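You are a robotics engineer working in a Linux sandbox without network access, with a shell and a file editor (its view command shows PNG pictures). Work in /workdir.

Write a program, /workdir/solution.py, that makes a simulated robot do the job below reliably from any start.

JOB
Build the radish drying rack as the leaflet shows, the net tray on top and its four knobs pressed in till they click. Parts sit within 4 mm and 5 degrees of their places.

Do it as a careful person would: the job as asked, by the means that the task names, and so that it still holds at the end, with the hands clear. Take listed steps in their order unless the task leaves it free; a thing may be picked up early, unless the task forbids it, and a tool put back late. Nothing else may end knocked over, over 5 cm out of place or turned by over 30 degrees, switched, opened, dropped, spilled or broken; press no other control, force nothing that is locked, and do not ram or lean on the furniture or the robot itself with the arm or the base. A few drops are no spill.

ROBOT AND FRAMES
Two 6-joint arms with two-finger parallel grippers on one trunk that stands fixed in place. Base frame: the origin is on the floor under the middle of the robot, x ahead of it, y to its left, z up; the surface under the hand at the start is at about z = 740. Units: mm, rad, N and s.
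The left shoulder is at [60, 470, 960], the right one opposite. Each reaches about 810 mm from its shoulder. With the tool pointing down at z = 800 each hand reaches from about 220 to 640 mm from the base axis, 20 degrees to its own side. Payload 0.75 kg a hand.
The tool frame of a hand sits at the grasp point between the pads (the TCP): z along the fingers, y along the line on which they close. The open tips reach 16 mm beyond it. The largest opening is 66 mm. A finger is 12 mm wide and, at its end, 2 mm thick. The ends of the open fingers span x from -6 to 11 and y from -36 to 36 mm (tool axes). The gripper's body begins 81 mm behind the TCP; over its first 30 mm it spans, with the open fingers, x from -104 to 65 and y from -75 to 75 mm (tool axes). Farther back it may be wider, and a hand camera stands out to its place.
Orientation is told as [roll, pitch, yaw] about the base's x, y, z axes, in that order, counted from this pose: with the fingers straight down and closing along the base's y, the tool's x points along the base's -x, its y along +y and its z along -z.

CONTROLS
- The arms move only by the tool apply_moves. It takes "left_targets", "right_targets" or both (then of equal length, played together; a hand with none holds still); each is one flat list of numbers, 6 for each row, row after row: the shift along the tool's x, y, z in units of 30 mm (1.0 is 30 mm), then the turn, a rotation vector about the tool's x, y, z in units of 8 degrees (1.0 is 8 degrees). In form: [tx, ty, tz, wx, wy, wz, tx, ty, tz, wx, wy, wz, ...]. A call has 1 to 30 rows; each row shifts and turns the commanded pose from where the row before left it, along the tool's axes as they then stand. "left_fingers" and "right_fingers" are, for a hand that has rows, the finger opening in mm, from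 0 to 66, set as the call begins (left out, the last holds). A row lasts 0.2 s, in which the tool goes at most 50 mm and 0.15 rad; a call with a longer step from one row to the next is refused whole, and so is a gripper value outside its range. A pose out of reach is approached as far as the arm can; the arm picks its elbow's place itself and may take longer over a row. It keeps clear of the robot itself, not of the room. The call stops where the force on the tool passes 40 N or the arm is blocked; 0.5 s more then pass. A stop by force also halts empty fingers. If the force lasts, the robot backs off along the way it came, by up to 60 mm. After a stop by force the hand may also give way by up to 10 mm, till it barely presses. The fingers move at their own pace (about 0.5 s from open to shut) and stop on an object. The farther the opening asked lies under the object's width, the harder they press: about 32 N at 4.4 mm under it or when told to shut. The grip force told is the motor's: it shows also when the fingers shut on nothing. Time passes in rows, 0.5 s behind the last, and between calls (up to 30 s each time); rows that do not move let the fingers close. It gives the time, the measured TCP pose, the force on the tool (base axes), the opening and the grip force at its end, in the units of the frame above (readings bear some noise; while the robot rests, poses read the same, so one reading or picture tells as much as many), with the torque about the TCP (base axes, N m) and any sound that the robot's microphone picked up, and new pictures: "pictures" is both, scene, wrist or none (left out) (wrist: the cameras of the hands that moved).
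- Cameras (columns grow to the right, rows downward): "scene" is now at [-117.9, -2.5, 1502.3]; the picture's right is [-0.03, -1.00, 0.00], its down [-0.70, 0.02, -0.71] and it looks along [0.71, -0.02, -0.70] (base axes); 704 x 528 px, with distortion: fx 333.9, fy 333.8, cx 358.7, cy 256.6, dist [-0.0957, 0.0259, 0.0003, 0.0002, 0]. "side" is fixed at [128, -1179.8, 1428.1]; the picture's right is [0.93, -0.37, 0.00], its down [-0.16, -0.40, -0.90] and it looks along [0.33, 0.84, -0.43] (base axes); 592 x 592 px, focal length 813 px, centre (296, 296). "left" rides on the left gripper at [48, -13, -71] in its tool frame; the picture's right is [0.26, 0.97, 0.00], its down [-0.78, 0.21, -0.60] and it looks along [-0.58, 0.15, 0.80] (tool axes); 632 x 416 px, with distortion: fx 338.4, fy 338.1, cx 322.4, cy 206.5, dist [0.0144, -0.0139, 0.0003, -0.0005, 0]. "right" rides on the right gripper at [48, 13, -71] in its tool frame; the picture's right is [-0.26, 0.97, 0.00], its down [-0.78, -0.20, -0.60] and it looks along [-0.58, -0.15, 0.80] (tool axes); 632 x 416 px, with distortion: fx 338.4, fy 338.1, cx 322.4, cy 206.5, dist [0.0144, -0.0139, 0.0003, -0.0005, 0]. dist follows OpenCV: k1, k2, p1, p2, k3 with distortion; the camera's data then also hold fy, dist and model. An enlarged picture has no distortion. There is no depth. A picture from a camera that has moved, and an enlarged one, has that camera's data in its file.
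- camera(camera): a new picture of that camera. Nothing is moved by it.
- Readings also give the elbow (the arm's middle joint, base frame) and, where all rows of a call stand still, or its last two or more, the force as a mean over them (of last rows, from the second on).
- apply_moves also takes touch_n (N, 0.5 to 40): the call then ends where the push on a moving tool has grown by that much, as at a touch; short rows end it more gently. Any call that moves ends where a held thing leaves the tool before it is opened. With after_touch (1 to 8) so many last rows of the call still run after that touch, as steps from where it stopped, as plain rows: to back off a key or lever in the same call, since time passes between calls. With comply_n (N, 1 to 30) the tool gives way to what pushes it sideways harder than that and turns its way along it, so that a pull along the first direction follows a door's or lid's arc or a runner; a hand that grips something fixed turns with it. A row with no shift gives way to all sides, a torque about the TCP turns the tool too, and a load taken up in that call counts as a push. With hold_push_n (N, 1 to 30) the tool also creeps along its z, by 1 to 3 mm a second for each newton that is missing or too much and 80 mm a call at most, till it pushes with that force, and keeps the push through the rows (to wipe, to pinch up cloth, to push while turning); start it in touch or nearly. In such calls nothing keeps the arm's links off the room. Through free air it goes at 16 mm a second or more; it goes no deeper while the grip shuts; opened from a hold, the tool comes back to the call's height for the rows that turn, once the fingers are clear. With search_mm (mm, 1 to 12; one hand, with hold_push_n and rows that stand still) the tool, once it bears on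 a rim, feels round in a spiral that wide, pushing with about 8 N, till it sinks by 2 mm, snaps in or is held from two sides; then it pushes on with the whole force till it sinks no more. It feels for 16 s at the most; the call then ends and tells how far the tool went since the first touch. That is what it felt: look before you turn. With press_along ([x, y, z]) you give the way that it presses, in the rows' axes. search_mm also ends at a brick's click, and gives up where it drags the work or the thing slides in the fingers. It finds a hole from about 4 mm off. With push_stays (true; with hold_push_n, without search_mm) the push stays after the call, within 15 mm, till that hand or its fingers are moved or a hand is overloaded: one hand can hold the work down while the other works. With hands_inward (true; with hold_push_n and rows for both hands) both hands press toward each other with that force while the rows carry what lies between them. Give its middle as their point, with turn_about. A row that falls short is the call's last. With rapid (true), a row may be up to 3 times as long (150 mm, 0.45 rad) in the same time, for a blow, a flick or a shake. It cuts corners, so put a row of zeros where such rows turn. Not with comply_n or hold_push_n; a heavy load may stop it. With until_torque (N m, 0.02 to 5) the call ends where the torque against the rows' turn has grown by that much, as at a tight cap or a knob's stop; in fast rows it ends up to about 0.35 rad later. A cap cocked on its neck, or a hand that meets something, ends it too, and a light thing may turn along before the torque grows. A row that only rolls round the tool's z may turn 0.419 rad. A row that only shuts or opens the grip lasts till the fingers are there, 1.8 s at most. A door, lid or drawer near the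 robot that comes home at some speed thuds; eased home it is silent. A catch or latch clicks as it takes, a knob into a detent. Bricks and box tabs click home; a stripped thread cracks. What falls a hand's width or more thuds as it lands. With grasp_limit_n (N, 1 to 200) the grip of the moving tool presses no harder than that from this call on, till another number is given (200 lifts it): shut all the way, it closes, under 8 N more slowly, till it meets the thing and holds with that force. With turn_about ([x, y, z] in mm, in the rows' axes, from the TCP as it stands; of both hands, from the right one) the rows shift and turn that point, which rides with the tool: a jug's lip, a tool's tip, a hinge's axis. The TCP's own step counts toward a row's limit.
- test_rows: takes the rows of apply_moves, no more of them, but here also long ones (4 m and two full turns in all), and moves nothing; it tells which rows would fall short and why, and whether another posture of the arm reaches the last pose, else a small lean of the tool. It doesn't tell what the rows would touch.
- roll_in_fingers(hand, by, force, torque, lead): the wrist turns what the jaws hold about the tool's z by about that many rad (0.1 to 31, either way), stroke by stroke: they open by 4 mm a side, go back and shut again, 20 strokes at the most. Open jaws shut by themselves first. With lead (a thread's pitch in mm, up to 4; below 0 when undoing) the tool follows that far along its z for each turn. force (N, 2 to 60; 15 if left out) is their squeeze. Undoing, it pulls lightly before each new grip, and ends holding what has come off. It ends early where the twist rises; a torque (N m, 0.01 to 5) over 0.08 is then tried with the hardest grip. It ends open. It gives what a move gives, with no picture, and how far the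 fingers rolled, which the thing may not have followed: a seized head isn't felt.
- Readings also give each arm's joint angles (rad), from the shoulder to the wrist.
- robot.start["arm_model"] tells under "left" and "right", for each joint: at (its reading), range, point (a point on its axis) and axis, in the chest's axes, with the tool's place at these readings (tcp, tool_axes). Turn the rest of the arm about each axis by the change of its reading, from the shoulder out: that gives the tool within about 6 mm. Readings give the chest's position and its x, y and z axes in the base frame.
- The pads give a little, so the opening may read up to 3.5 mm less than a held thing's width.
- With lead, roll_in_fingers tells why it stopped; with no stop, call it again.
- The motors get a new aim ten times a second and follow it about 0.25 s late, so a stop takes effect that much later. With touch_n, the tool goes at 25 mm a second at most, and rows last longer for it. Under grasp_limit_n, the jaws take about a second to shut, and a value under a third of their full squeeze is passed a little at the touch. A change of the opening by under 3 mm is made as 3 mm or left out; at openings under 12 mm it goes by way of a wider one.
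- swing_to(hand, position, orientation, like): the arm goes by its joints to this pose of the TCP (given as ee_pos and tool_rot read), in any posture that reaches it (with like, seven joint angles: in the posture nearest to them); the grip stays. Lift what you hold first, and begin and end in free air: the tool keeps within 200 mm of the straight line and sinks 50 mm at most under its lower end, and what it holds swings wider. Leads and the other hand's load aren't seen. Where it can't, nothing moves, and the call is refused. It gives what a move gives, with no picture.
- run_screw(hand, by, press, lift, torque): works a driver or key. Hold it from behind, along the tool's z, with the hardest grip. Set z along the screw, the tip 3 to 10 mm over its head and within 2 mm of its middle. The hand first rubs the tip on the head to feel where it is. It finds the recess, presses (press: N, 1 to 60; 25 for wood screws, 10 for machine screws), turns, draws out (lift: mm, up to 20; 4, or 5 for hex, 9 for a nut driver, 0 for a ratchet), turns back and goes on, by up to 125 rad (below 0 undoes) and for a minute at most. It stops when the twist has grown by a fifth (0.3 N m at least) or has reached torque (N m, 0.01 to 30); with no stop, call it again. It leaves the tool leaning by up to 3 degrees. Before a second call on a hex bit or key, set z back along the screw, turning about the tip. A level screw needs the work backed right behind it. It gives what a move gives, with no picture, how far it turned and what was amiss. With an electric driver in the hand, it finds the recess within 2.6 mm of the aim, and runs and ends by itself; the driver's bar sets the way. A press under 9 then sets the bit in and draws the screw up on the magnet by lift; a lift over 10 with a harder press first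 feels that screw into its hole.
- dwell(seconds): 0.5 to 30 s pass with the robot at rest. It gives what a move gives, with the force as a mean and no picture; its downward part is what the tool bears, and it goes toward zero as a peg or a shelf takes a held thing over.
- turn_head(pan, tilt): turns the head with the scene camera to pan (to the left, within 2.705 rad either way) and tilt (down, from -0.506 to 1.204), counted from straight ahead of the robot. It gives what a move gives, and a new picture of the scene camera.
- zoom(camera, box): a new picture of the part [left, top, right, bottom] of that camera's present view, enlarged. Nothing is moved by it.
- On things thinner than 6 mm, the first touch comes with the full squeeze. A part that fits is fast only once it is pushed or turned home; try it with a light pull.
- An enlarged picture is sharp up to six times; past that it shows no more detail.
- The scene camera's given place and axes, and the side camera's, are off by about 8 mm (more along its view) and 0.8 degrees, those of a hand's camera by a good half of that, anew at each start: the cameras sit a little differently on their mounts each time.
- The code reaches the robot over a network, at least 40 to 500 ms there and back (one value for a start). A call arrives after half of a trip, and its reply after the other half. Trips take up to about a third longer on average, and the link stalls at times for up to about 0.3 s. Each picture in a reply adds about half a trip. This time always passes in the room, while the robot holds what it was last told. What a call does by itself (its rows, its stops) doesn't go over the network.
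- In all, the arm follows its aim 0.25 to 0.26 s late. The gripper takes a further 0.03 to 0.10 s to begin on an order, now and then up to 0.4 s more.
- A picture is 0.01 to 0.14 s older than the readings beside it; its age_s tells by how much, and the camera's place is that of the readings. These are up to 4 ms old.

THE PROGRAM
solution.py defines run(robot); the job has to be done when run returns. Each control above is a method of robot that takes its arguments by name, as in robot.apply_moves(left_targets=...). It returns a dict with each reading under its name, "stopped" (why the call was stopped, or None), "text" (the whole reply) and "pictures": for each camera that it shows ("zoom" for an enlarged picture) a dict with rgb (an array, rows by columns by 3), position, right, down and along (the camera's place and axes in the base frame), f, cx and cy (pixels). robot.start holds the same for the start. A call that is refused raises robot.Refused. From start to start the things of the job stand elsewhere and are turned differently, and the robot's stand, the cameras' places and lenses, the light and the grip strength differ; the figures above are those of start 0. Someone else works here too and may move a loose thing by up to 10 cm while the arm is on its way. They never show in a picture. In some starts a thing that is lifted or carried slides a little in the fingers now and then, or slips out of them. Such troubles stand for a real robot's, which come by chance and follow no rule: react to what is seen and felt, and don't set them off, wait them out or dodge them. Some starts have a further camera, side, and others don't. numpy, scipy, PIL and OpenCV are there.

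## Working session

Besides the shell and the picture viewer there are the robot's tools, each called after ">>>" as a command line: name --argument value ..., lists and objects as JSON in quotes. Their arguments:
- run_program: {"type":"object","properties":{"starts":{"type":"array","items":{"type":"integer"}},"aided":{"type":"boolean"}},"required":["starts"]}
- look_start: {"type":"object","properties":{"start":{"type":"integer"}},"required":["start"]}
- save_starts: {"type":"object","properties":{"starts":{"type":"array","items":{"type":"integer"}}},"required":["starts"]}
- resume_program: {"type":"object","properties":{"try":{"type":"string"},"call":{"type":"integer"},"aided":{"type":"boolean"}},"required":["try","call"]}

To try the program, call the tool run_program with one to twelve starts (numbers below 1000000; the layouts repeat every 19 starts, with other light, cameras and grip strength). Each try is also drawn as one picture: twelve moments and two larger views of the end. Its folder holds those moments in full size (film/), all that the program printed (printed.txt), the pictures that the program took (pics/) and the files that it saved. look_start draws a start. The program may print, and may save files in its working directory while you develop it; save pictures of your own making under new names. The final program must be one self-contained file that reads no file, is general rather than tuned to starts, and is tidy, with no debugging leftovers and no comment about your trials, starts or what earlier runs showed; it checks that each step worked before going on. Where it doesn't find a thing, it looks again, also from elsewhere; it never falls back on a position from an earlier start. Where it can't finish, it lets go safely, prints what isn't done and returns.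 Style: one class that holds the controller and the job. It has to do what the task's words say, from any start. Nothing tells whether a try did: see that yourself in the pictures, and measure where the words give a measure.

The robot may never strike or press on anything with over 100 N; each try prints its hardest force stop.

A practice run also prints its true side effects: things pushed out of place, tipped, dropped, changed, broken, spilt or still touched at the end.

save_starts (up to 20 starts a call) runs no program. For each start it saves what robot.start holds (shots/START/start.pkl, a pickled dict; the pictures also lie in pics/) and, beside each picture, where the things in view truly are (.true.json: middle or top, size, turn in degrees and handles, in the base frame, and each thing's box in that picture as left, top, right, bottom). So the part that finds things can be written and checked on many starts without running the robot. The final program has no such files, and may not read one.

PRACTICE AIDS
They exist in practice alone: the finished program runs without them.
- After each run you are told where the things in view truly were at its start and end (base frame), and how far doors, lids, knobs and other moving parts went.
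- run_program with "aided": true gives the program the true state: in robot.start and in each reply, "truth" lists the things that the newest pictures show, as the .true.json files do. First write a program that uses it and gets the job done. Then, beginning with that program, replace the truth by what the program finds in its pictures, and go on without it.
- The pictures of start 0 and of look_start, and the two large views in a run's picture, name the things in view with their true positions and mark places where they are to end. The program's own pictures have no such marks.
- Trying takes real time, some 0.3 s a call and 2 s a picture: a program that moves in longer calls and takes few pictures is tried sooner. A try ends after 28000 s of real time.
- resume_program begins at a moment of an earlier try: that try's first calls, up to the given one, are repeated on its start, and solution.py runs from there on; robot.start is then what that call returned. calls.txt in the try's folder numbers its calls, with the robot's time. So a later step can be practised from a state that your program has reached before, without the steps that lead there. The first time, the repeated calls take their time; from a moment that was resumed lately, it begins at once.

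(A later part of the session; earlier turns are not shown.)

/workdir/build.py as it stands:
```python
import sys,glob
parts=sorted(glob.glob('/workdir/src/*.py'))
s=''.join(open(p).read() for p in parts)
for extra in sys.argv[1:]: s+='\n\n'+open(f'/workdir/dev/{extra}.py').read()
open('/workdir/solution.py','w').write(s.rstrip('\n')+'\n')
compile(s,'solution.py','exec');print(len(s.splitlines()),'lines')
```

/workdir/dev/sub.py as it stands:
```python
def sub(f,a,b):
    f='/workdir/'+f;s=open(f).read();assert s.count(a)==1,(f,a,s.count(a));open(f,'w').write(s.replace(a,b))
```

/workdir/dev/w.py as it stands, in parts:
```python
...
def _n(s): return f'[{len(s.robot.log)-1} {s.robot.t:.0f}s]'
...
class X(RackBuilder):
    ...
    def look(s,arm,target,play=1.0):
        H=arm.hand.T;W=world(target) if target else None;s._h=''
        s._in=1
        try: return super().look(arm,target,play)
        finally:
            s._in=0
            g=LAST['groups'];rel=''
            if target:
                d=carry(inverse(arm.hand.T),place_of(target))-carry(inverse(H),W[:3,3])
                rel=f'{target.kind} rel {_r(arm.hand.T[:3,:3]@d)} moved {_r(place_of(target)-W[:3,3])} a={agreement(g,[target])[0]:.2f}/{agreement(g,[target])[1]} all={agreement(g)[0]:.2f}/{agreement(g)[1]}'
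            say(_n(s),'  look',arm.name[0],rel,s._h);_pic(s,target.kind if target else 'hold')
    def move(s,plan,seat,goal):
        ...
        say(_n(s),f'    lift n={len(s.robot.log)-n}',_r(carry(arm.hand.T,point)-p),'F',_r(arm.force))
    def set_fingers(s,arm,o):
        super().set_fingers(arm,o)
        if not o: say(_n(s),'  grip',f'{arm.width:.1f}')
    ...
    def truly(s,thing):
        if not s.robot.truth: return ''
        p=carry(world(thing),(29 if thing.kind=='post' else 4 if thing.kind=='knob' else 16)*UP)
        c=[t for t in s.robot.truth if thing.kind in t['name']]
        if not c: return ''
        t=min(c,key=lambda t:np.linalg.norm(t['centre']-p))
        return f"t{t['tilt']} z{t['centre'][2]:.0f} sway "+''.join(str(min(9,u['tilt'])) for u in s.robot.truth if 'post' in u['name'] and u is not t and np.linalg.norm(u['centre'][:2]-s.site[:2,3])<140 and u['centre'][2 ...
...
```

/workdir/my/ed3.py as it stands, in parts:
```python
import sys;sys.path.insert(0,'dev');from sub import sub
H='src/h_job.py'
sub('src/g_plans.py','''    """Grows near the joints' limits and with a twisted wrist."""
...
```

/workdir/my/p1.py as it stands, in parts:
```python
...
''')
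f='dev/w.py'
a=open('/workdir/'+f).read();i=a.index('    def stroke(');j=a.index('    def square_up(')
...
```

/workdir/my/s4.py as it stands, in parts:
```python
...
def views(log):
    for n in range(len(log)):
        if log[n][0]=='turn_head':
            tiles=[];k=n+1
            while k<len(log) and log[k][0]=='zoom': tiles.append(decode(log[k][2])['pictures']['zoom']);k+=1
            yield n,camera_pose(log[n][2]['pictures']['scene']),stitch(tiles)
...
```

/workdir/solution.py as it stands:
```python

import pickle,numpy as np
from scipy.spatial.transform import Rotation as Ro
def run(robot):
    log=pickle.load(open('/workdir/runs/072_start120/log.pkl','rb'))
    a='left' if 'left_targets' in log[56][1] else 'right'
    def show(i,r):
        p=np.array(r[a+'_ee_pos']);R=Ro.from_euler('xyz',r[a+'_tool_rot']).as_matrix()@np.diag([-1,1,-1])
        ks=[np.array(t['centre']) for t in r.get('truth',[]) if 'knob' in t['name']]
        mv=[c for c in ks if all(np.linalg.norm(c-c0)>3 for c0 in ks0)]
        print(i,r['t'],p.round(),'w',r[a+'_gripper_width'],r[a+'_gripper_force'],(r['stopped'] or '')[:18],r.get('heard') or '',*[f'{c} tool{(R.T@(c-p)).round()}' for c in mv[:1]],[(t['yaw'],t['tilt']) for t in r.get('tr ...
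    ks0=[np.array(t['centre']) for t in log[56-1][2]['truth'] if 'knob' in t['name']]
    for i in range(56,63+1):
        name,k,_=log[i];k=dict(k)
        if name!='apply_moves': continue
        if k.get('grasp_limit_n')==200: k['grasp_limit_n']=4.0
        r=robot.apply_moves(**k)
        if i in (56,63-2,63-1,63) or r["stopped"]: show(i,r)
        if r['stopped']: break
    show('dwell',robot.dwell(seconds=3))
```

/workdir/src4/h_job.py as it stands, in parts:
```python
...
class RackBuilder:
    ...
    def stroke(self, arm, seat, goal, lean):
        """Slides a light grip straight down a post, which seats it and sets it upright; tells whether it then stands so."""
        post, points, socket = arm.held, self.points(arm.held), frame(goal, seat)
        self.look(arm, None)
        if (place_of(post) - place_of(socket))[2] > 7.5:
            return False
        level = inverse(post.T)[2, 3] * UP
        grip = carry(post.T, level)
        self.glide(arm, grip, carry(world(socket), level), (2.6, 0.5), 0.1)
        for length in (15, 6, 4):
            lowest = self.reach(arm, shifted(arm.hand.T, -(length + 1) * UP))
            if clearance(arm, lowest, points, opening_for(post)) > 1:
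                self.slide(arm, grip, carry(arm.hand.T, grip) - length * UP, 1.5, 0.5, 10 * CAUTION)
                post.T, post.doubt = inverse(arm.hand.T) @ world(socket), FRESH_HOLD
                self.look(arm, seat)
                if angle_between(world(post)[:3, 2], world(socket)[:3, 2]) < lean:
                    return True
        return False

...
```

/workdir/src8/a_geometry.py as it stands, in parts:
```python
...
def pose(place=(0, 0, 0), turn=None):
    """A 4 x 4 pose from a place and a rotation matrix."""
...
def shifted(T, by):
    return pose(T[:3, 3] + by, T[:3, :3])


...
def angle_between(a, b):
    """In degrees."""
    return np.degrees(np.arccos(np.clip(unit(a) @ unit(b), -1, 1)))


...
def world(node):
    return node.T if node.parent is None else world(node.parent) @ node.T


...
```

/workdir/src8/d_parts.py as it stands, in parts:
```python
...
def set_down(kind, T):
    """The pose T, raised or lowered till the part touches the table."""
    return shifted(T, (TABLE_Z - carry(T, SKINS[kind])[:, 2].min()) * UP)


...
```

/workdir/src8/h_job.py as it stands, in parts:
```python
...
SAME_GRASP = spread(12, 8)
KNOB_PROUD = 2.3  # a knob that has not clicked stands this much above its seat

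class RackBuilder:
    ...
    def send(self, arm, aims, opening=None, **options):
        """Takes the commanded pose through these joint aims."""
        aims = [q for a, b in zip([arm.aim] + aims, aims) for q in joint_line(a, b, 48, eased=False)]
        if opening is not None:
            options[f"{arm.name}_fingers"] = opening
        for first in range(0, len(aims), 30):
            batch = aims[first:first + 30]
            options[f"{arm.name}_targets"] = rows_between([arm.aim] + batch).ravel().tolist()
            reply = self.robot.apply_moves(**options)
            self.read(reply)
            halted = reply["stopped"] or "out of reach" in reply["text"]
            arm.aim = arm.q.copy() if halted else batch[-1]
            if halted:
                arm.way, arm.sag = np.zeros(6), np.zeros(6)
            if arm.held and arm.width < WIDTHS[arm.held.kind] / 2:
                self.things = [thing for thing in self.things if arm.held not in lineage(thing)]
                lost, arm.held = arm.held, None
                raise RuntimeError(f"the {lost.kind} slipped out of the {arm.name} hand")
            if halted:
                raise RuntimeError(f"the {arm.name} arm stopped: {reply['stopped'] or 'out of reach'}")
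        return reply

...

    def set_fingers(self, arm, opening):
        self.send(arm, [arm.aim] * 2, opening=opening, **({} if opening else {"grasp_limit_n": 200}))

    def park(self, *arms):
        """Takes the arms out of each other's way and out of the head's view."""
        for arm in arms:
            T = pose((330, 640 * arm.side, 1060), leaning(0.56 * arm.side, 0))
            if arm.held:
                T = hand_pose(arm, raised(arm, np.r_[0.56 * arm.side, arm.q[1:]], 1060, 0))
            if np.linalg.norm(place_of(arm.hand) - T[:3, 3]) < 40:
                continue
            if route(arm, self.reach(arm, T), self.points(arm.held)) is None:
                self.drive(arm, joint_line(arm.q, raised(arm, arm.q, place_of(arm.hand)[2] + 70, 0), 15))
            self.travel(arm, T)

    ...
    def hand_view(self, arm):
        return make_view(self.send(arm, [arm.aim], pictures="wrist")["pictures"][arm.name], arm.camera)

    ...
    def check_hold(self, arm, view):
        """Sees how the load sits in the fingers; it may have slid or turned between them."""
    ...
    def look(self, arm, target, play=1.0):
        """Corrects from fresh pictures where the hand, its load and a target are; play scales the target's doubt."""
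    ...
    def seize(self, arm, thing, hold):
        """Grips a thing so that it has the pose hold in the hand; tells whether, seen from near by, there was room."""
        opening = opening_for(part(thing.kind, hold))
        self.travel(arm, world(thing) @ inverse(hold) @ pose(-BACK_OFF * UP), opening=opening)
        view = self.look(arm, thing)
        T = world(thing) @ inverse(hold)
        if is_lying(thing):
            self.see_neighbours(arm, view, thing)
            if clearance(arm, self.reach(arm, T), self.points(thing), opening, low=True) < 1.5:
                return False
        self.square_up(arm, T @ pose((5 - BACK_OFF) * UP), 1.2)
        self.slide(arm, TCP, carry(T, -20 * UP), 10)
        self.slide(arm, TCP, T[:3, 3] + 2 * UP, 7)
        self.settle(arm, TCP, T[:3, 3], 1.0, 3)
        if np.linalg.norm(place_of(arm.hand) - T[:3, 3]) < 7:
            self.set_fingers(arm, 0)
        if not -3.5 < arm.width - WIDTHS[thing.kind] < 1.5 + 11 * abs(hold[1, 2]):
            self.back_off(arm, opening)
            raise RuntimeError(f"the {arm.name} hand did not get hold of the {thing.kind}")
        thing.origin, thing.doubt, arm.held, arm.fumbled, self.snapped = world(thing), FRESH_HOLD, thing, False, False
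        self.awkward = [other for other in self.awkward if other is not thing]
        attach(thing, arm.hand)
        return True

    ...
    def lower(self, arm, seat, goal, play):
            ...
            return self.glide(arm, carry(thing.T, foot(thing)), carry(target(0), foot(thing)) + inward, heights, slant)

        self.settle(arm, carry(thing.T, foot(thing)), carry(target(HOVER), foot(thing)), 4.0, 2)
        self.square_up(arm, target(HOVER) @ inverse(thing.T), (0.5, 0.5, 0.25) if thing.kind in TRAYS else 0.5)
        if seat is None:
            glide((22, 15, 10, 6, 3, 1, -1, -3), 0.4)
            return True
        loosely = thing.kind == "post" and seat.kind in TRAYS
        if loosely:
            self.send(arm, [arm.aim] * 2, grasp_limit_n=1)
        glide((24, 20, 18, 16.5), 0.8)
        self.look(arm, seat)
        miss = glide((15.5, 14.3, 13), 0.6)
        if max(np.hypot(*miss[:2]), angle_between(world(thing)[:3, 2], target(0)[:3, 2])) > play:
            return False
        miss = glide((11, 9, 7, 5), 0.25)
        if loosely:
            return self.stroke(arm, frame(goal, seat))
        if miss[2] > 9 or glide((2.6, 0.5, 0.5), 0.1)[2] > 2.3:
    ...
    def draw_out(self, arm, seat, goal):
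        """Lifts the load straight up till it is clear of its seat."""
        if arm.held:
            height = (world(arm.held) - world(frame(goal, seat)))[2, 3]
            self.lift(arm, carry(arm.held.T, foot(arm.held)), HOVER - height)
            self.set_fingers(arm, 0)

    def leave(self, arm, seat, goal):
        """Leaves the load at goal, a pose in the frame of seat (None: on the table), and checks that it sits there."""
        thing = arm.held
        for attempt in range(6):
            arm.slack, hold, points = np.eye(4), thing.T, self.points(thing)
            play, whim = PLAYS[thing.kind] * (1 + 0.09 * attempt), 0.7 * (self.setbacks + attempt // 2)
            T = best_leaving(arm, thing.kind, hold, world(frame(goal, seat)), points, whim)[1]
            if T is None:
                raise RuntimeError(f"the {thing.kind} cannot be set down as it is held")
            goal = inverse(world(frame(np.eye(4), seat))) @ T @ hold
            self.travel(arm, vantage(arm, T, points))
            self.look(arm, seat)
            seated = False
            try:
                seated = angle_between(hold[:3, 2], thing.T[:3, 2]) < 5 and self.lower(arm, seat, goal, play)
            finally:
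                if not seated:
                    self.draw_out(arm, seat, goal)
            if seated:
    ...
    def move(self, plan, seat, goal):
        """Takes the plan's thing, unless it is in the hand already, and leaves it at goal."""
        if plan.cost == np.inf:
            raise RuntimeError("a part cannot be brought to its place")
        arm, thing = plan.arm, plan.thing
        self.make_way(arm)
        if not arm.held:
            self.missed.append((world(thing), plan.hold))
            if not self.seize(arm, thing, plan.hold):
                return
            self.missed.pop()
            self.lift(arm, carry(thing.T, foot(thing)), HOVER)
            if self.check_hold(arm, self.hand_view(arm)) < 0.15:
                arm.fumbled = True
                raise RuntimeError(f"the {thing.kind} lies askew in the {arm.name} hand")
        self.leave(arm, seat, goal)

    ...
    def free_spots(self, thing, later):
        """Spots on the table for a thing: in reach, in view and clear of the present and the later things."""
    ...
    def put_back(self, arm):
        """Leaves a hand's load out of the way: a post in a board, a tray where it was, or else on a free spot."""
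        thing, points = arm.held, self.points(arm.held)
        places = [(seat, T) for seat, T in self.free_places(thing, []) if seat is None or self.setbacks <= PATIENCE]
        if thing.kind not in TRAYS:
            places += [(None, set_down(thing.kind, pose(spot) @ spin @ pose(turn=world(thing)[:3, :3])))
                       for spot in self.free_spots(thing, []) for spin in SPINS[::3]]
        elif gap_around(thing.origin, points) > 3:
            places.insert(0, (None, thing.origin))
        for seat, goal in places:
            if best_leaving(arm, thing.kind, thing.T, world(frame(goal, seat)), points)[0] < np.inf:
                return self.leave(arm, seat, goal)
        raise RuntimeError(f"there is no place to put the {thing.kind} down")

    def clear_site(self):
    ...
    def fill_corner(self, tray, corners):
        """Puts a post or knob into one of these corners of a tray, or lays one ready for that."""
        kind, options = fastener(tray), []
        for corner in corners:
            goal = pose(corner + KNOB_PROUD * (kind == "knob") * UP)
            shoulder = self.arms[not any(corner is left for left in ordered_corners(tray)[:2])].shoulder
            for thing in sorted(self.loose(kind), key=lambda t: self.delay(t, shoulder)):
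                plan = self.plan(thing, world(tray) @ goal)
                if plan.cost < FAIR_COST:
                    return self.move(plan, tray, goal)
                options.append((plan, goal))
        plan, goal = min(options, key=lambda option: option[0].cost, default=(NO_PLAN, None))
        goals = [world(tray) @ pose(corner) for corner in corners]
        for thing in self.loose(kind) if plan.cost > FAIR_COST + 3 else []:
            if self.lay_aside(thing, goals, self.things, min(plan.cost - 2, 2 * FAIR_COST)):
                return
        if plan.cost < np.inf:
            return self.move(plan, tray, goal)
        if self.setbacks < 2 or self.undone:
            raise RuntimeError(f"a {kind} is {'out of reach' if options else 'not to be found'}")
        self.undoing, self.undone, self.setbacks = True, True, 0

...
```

```bash
cd /workdir && python - <<'E'
import cv2,glob,numpy as np
fs=[glob.glob(f'runs/{d}/fit_{n:04d}_*')[0] for d,n in (('074_start121',240),('074_start118',61),('075_start137',91),('075_start129',744),('077_start143',432),('077_start144',521))]
ims=[cv2.resize(cv2.imread(f),(632,416)) for f in fs]
cv2.imwrite('my/v.png',np.vstack([np.hstack(ims[:3]),np.hstack(ims[3:])])[::1,::1])
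E
grep -A3 "^\[240 " runs/074_start121/dbg.txt | cut -c1-160; grep -A3 "^\[61 " runs/074_start118/dbg.txt | cut -c1-160;  grep -A3 "^\[432 " runs/077_start143/dbg.txt | cut -c1-160; cat src/c_vision.py | sed -n 60,244p
```

```text
[240 522s]   hold r 0.3 -0.5 0.2 0.1 0.1 -0.0 a=0.08/132
[240 522s] !!! the knob lies askew in the right hand < move<move<lay_aside<clear_site<advance<advance
[247 540s] survey {} net tray 545,-321,0; slatted tray 482,483,0; drip tray 460,25,0; board 443,217,0; board 455,-166,0; knob 338,267,12; knob 450,-548,12; knob
[247 540s] PUT BACK knob
[251 566s]   look r   hold 0.0 -0.1 -0.0 0.1 0.0 -0.0 a=0.03/148
[61 204s]   hold l 1.3 1.6 -0.1 -0.2 0.2 0.2 a=0.10/147
[64 218s]   look l   hold 0.9 1.4 -2.0 -0.1 -4.6 0.9 a=0.42/156
[66 221s]     settle z=41.6 n=2 off -0.4 0.2 -0.1 F -2.5 1.3 -0.2
[68 223s]     square n=2 off 0.1 0.1 -0.0
[432 989s]   hold l 0.0 -0.0 0.1 0.0 -0.0 -0.0 a=0.06/62
[434 992s]     glide n=2 from -1.3 0.3 4.9 to -1.2 0.3 1.0 F -0.1 -0.7 1.0
[436 996s]     LEAN 0.4 true t0 z891 sway 0000 went 1.2 -1.3 -17.7 level 35 a=0.34 all=0.70
[436 996s]     STROKE True F 1.2 -1.0 3.2
def sample(image, pixels):
    """Values of an image at a two-dimensional array of pixels."""
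    return cv2.remap(image, pixels.astype(np.float32), None, cv2.INTER_LINEAR,
                     borderMode=cv2.BORDER_REPLICATE)


def visible_edges(view, things, wanted, pitch=6):
    """For each wanted thing, the edge points that should show in a view and the step across each."""
    eye = place_of(view.camera)
    found = []
    for thing in wanted:
        T = world(thing)
        points, tangents = outline(thing.shape, carry(inverse(T), eye), pitch / view.f)
        pixels = project(view, carry(T, points))
        keep = inside(view, pixels)
        if keep.any():
            along = unit(project(view, carry(T, (points + 0.1 * tangents)[keep])) - pixels[keep])
            found.append((thing, points[keep], pixels[keep], along[:, ::-1] * (1, -1),
                          np.linalg.norm(carry(T, points[keep]) - eye, axis=1)))
    if not found:
        return []
    pixels, across, distance = (np.concatenate([f[k] for f in found]) for k in (2, 3, 4))
    clear = cast(things, eye, sight_rays(view, pixels))[0] > distance - 1.0
    rays = sight_rays(view, np.concatenate([pixels[clear] + k * across[clear] for k in (-1.6, 1.6, -0.4, 0.4)]))
    reach, material, normal, owner = cast(things, eye, rays)
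    material[(owner < 0) & (np.abs(eye + reach[:, None] * rays)[:, :2].max(1) > 900)] = ROOM
    looks = tint(COLOURS[material] * (0.62 + 0.38 * normal[:, 2:].clip(0, 1))).reshape(4, -1, 3)
    steps = np.zeros((len(pixels), 3), np.float32)
    step = looks[1] - looks[0]
    alone = np.linalg.norm(looks[3] - looks[2] - step, axis=1) < 0.1 + 0.25 * np.linalg.norm(step, axis=1)
    plain = (material.reshape(4, -1)[0] == BAMBOO) & (material.reshape(4, -1)[1] == BAMBOO)
    steps[clear] = step * (alone & ~plain)[:, None]
    groups, first = [], 0
    for thing, points, _, normals, _ in found:
        step = steps[first:first + len(points)]
        first += len(points)
        keep = np.linalg.norm(step, axis=1) > 0.16
        trust = np.ones_like(step)  # where the colours differ clearly, brightness counts little
        trust[:, 0] = np.interp(np.linalg.norm(step[:, 1:], axis=1), (0.25, 0.45), (1, 0.2))
        if keep.any():
            groups.append(SimpleNamespace(view=view, thing=thing, points=points[keep], across=normals[keep],
                                          step=(step * trust)[keep], trust=trust[keep, None]))
    return groups


def edge_pixels(group):
    return project(group.view, carry(world(group.thing), group.points))


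def find_edges(group, reach):
    """Looks across each edge for its step, up to reach pixels off; sets where, and how surely."""
    pixels, count = edge_pixels(group), len(group.points)
    offsets = np.arange(-reach - 3, reach + 4)
    along = group.across[:, None, ::-1] * (1, -1)
    line = pixels[:, None] + offsets[:, None] * group.across[:, None]
    profile = sum(sample(group.view.rgb, line + k * along) for k in (-1.5, 0, 1.5)) / 3
    looks, size = tint(profile), np.linalg.norm(group.step, axis=1)[:, None]
    change = group.trust * (looks[:, 4:] + looks[:, 3:-1] - looks[:, 1:-3] - looks[:, :-4]) / 2
    match = np.einsum("nsc,nc->ns", change, group.step) / size
    score = match * (match / np.maximum(np.linalg.norm(change, axis=2), 1e-6)).clip(0) ** 2 / size
    peak = (score[:, 1:-1] >= score[:, :-2]) & (score[:, 1:-1] >= score[:, 2:])
    score = np.minimum(score[:, 1:-1] * peak, 0.7) / 0.7
    best = (score * (1 - 0.5 * np.abs(offsets[3:-3]) / (reach + 1))).argmax(1)
    every = np.arange(count)
    window = profile[every[:, None], best[:, None] + np.arange(7)]
    slope = np.einsum("nsc,nc->ns", np.diff(window, axis=1), window[:, 5] - window[:, 1])
    slope = (slope - 0.3 * slope[:, 1:5].max(1, keepdims=True)).clip(0) * (0, 1, 1, 1, 1, 0)
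    offset = offsets[best + 3] + slope @ (np.arange(6) - 2.5) / np.maximum(slope.sum(1), 1e-6)
    group.found = pixels + offset[:, None] * group.across
    group.weight = np.where(score[every, best] > 0.25, score[every, best], 0) * inside(group.view, group.found)


def edge_motion(group, nodes):
    """How the edge pixels move with a small twist of each node: points x 2 x 6 per node."""
    camera = world(group.view.camera)
    points = carry(world(group.thing), group.points)
    x, y, z = carry(inverse(camera), points).T
    lens = np.stack([np.c_[1 / z, 0 * z, -x / z ** 2], np.c_[0 * z, 1 / z, -y / z ** 2]], 1)
    lens = group.view.f * lens @ camera[:3, :3].T
    motion = np.zeros((len(points), 2, 6 * len(nodes)))
    for k, node in enumerate(nodes):
        sign = (node in lineage(group.thing)) - (node in lineage(group.view.camera))
        if sign:
            T = world(node)
            shift = sign * lens @ T[:3, :3]
            motion[:, :, 6 * k:6 * k + 3] = shift
            motion[:, :, 6 * k + 3:6 * k + 6] = np.cross(carry(inverse(T), points)[:, None], shift)
    return motion


def edge_gaps(group):
    return np.einsum("nc,nc->n", group.found - edge_pixels(group), group.across)


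def likely_steps(groups, nodes, sigma, count=3):
    """Searches the nodes' doubt for the twists that lay the most edges on steps in the pictures."""
    skip = max(1, sum(len(g.points) for g in groups) // 250)
    motion = np.concatenate([edge_motion(g, nodes)[::skip] for g in groups]) * sigma
    _, strength, ways = np.linalg.svd(motion.reshape(-1, len(sigma)), full_matrices=False)
    strength = strength[:3] / np.sqrt(len(motion))
    if strength[0] < 2:
        return [np.zeros(len(sigma))]
    cell = max(2.5, (np.prod(np.maximum(5 * strength, 2.5)) / 6000) ** (1 / 3))
    axes = [np.arange(-int(2.6 * s / cell), int(2.6 * s / cell) + 1) * cell / max(s, 1e-6) for s in strength]
    grid = np.array(list(itertools.product(*axes)))
    grid = grid[np.linalg.norm(grid, axis=1) < 3.0]
    shifts = np.einsum("nck,gk->ngc", motion @ ways[:3].T, grid)
    score, first, blurred = np.zeros(len(grid)), 0, {}
    for g in groups:
        if id(g.view) not in blurred:
            blurred[id(g.view)] = tint(cv2.GaussianBlur(g.view.rgb, (0, 0), cell / 2.5))
        pixels, step, across = edge_pixels(g)[::skip], g.step[::skip], g.across[::skip, None]
        at = pixels[:, None] + shifts[first:first + len(pixels)]
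        first += len(pixels)
        looks = blurred[id(g.view)]
        change = g.trust[::skip] * (sample(looks, at + cell * across) - sample(looks, at - cell * across))
        size = np.linalg.norm(step, axis=1)[:, None]
        match = np.einsum("ngc,nc->ng", change, step) / size
        score += ((match / np.maximum(0.6 * size, np.linalg.norm(change, axis=2))).clip(0) ** 2).sum(0)
    score *= 1 - 0.02 * (grid ** 2).sum(1)
    steps = []
    while len(steps) < count and score.max() > 0:
        best = score.argmax()
        steps.append(grid[best] @ ways[:3] * sigma)
        apart = np.linalg.norm((grid - grid[best]) * strength, axis=1) > 3 * cell
        score = score * apart * (score > 0.75 * score[best])
    return steps or [np.zeros(len(sigma))]


def refine(groups, nodes, priors, sigma, reaches):
    """Draws the nodes' poses onto the edges found, with ever shorter reach."""
    information = np.eye(len(sigma))
    for reach in reaches:
        for group in groups:
            find_edges(group, reach)
        slopes = np.concatenate([np.einsum("nck,nc->nk", edge_motion(g, nodes), g.across) for g in groups])
        slopes *= sigma
        sure = np.concatenate([g.weight for g in groups])
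        gaps = np.concatenate([edge_gaps(g) for g in groups])
        off = np.concatenate([untwist(inverse(prior) @ n.T) for n, prior in zip(nodes, priors)]) / sigma
        step = np.zeros(len(sigma))
        for scale in (0.6, 0.4, 0.3, 0.3):
            weight = sure / (1 + ((gaps - slopes @ step) / (scale * reach)) ** 2) ** 2 / (1 + reach / 2) ** 2
            information = slopes.T @ (weight[:, None] * slopes) + np.eye(len(sigma))
            step = np.linalg.solve(information, slopes.T @ (weight * gaps) - off)
        for k, node in enumerate(nodes):
            node.T = node.T @ twist((step * sigma)[6 * k:6 * k + 6])
    return np.sqrt(np.diag(np.linalg.inv(information))) * sigma


def agreement(groups, things=None, within=1.3):
    """The share of these things' (or all) edge points that lie on edges found, and their number."""
    good = [(g.weight > 0) & (np.abs(edge_gaps(g)) < within) for g in groups if things is None or g.thing in things]
    good = np.concatenate(good + [np.zeros(0, bool)])
    return (good.mean() if len(good) else 0.0), len(good)


def fit(views, things, free, wanted=None, search=True):
    """Moves the free nodes, pairs of node and spread, till the wanted things lie on the pictures.

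    Gives the edges with what was found for them, and the doubt that is left for each node.
    """
    nodes, sigma = [node for node, _ in free], np.concatenate([s for _, s in free])
    priors = [node.T for node in nodes]

    def edges(pitch):
        return [g for v in views for g in visible_edges(v, things, things if wanted is None else wanted, pitch)]

    groups = edges(10)
    if not groups:
        return [], sigma.reshape(-1, 6)
    results = []
    for step in likely_steps(groups, nodes, sigma) if search else [0 * sigma]:
        for k, node in enumerate(nodes):
            node.T = priors[k] @ twist(step[6 * k:6 * k + 6])
        refine(groups, nodes, priors, sigma, (10, 7, 4, 3))
        results.append((agreement(groups)[0], [node.T for node in nodes]))
    for node, T in zip(nodes, max(results, key=lambda result: result[0])[1]):
        node.T = T
    groups = edges(6)
    if not groups:
        return [], sigma.reshape(-1, 6)
    return groups, refine(groups, nodes, priors, sigma, (5, 3, 2, 2)).reshape(-1, 6)
```

View /workdir/my/v.png

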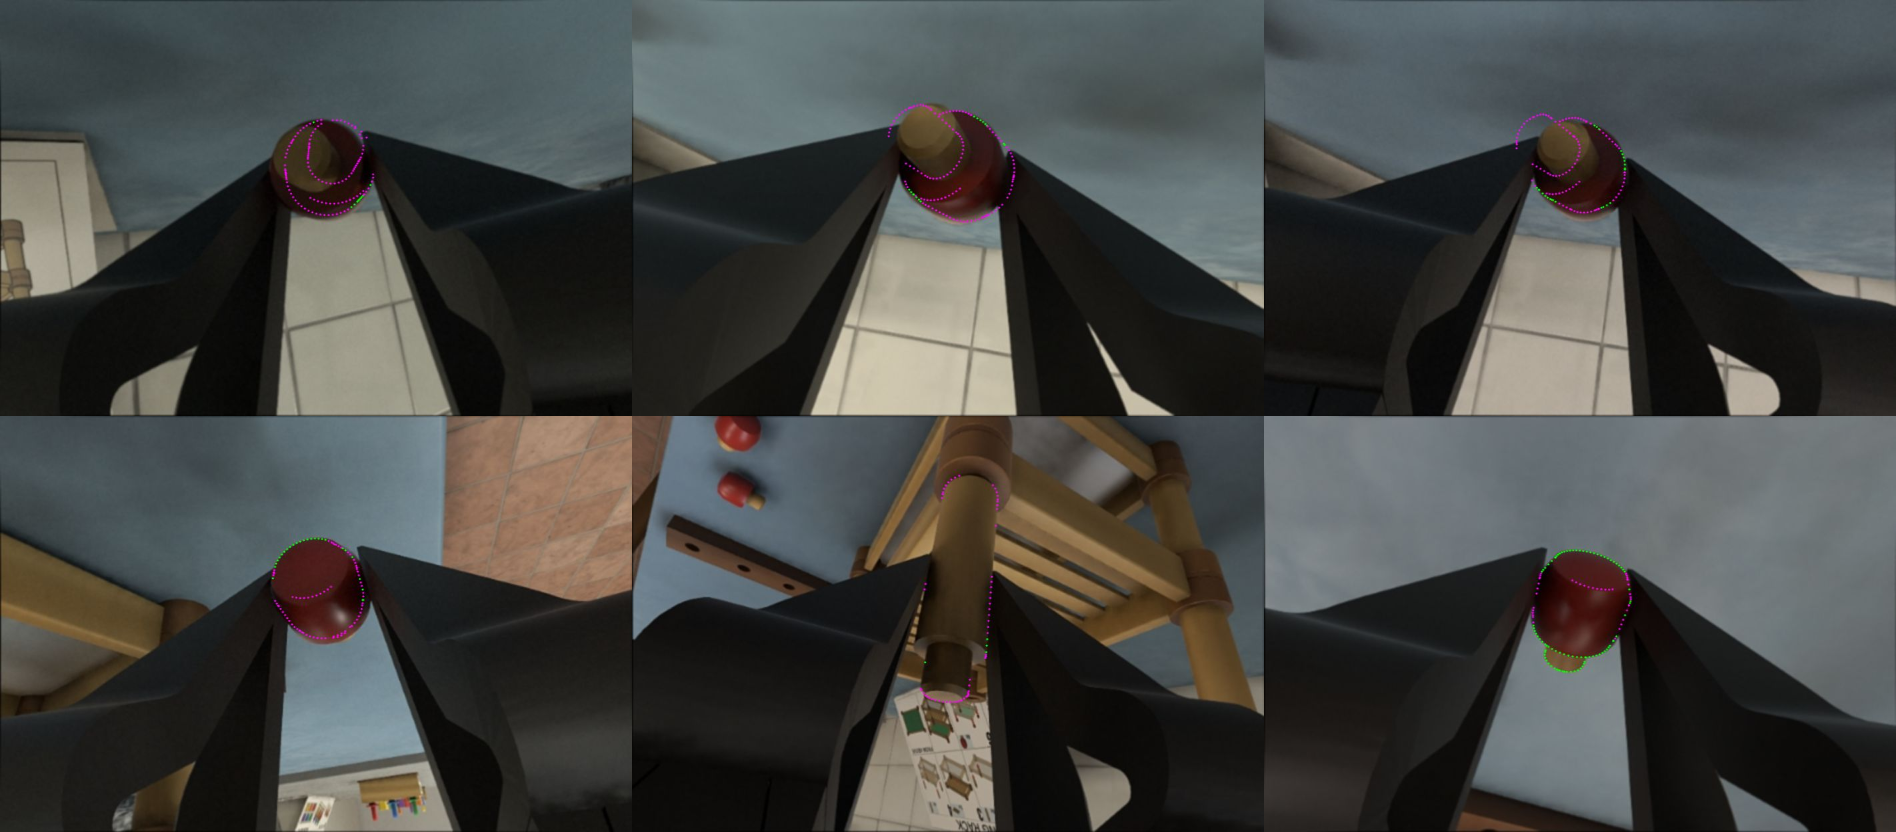

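```bash
cd /workdir && python - <<'E'
import sys;sys.path.insert(0,'dev')
from sub import sub
J='src/h_job.py'
sub(J,'''KNOB_PROUD = 2.3''','''FULL_GRIP = 200
GRIPS = dict.fromkeys(WIDTHS, FULL_GRIP) | {"knob": 4}  # N; squeezed hard, a knob that slips shoots off like a pip
KNOB_PROUD = 2.3''')
sub(J,'''            if arm.held and arm.width < WIDTHS[arm.held.kind] / 2:
''','''            if arm.held and arm.width < 3:
''')
sub(J,'''    def set_fingers(self, arm, opening):
        self.send(arm, [arm.aim] * 2, opening=opening, **({} if opening else {"grasp_limit_n": 200}))
''','''    def set_fingers(self, arm, opening, grip=FULL_GRIP):
        self.send(arm, [arm.aim] * 2, opening=opening, **({} if opening else {"grasp_limit_n": grip}))
''')
sub(J,'''        if arm.held:
            self.check_hold(arm, views[0])
        if target is None:
''','''        if arm.held:
            askew = self.check_hold(arm, views[0]) < 0.15 or arm.width < WIDTHS[arm.held.kind] - PAD_GIVE
            if askew and not arm.fumbled:
                arm.fumbled = True
                raise RuntimeError(f"the {arm.held.kind} has slid in the {arm.name} hand")
        if target is None:
''')
sub(J,'''FULL_GRIP = 200
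''','''FULL_GRIP, PAD_GIVE = 200, 3.5
''')
sub(J,'''            self.set_fingers(arm, 0)
        if not -3.5 < arm.width''','''            self.set_fingers(arm, 0, GRIPS[thing.kind])
        if not -PAD_GIVE < arm.width''')
sub(J,'''        if loosely:
            self.send(arm, [arm.aim] * 2, grasp_limit_n=1)
''','''        self.send(arm, [arm.aim] * 2, grasp_limit_n=1 if loosely else FULL_GRIP)
''')
sub(J,'''HOVER - height)
            self.set_fingers(arm, 0)
''','''HOVER - height)
            self.set_fingers(arm, 0, GRIPS[arm.held.kind])
''')
sub(J,'''            if T is None:
                raise RuntimeError(f"the {thing.kind} cannot be set down as it is held")
''','''            if T is None:
                arm.fumbled = True
                raise RuntimeError(f"the {thing.kind} cannot be set down as it is held")
''')
sub(J,'''            if self.check_hold(arm, self.hand_view(arm)) < 0.15:
                arm.fumbled = True
                raise RuntimeError(f"the {thing.kind} lies askew in the {arm.name} hand")
''','''            self.look(arm, None)
''')
sub(J,'''            places += [(None, set_down(thing.kind, pose(spot) @ spin @ pose(turn=world(thing)[:3, :3])))
                       for spot in self.free_spots(thing, []) for spin in SPINS[::3]]
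''','''            lying = [set_down(thing.kind, pose(spot) @ spin @ pose(turn=world(thing)[:3, :3]))
                     for spot in self.free_spots(thing, []) for spin in SPINS[::3]]
            places += [(None, shifted(T, drop * UP)) for drop in (0, 10, 20, 40) for T in lying]
''')
sub(J,'''< np.inf:
                return self.leave(arm, seat, goal)
''','''< np.inf:
                self.surveyed = False
                return self.leave(arm, seat, goal)
''')
sub(J,'if self.setbacks < 2 or self.undone:','if self.setbacks < 4 or self.undone:')
sub('dev/w.py','''    def set_fingers(s,arm,o):
        super().set_fingers(arm,o)''','''    def set_fingers(s,arm,o,*a):
        super().set_fingers(arm,o,*a)''')
sub('dev/w.py','''        H=arm.hand.T;W=world(target) if target else None;s._h=\'\'
''','''        H=arm.hand.T;W=world(target) if target else None;s._h=\'\';K=arm.held
''')
sub('dev/w.py','''            say(_n(s),'  look',arm.name[0],rel,s._h)''','''            if K and K.kind=='knob' and arm.held: s._h+=f' w={arm.width:.1f} tilt {angle_between(world(K)[:3,2],UP):.0f} '+s.truly(K).split('sway')[0]
            say(_n(s),'  look',arm.name[0],rel,s._h)''')
E
awk 'length>120{print FILENAME": "FNR}' src/*.py; grep -n "def put_back" -A17 src/h_job.py; python my/r1.py 3 | cut -c1-200
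```

```text
656:    def put_back(self, arm):
657-        """Leaves a hand's load out of the way: a post in a board, a tray where it was, or else on a free spot."""
658-        thing, points = arm.held, self.points(arm.held)
659-        places = [(seat, T) for seat, T in self.free_places(thing, []) if seat is None or self.setbacks <= PATIENCE]
660-        if thing.kind not in TRAYS:
661-            lying = [set_down(thing.kind, pose(spot) @ spin @ pose(turn=world(thing)[:3, :3]))
662-                     for spot in self.free_spots(thing, []) for spin in SPINS[::3]]
663-            places += [(None, shifted(T, drop * UP)) for drop in (0, 10, 20, 40) for T in lying]
664-        elif gap_around(thing.origin, points) > 3:
665-            places.insert(0, (None, thing.origin))
666-        for seat, goal in places:
667-            if best_leaving(arm, thing.kind, thing.T, world(frame(goal, seat)), points)[0] < np.inf:
668-                self.surveyed = False
669-                return self.leave(arm, seat, goal)
670-        raise RuntimeError(f"there is no place to put the {thing.kind} down")
671-
672-    def clear_site(self):
673-        """Lays aside one knob or stray post that the rack would cover, hide or put out of reach; tells if it did."""
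The rack is built and its four knobs have clicked.
3 51s 2229 cal7 cal7 d467,98,5>480,70,165:l k@390,-240:R3.1 p:L1.6 p:L1.0 p:R1.8 p:R1.0 s:L1.1 p:L1.9 p:L0.8 p:R1.8 p:R1.1 n:R3.0 k:L3.4 k:L2.9 k:R3.0 k:R3.4
```

```bash
cd /workdir && python build.py dbg w
```

```text
2297 lines
```

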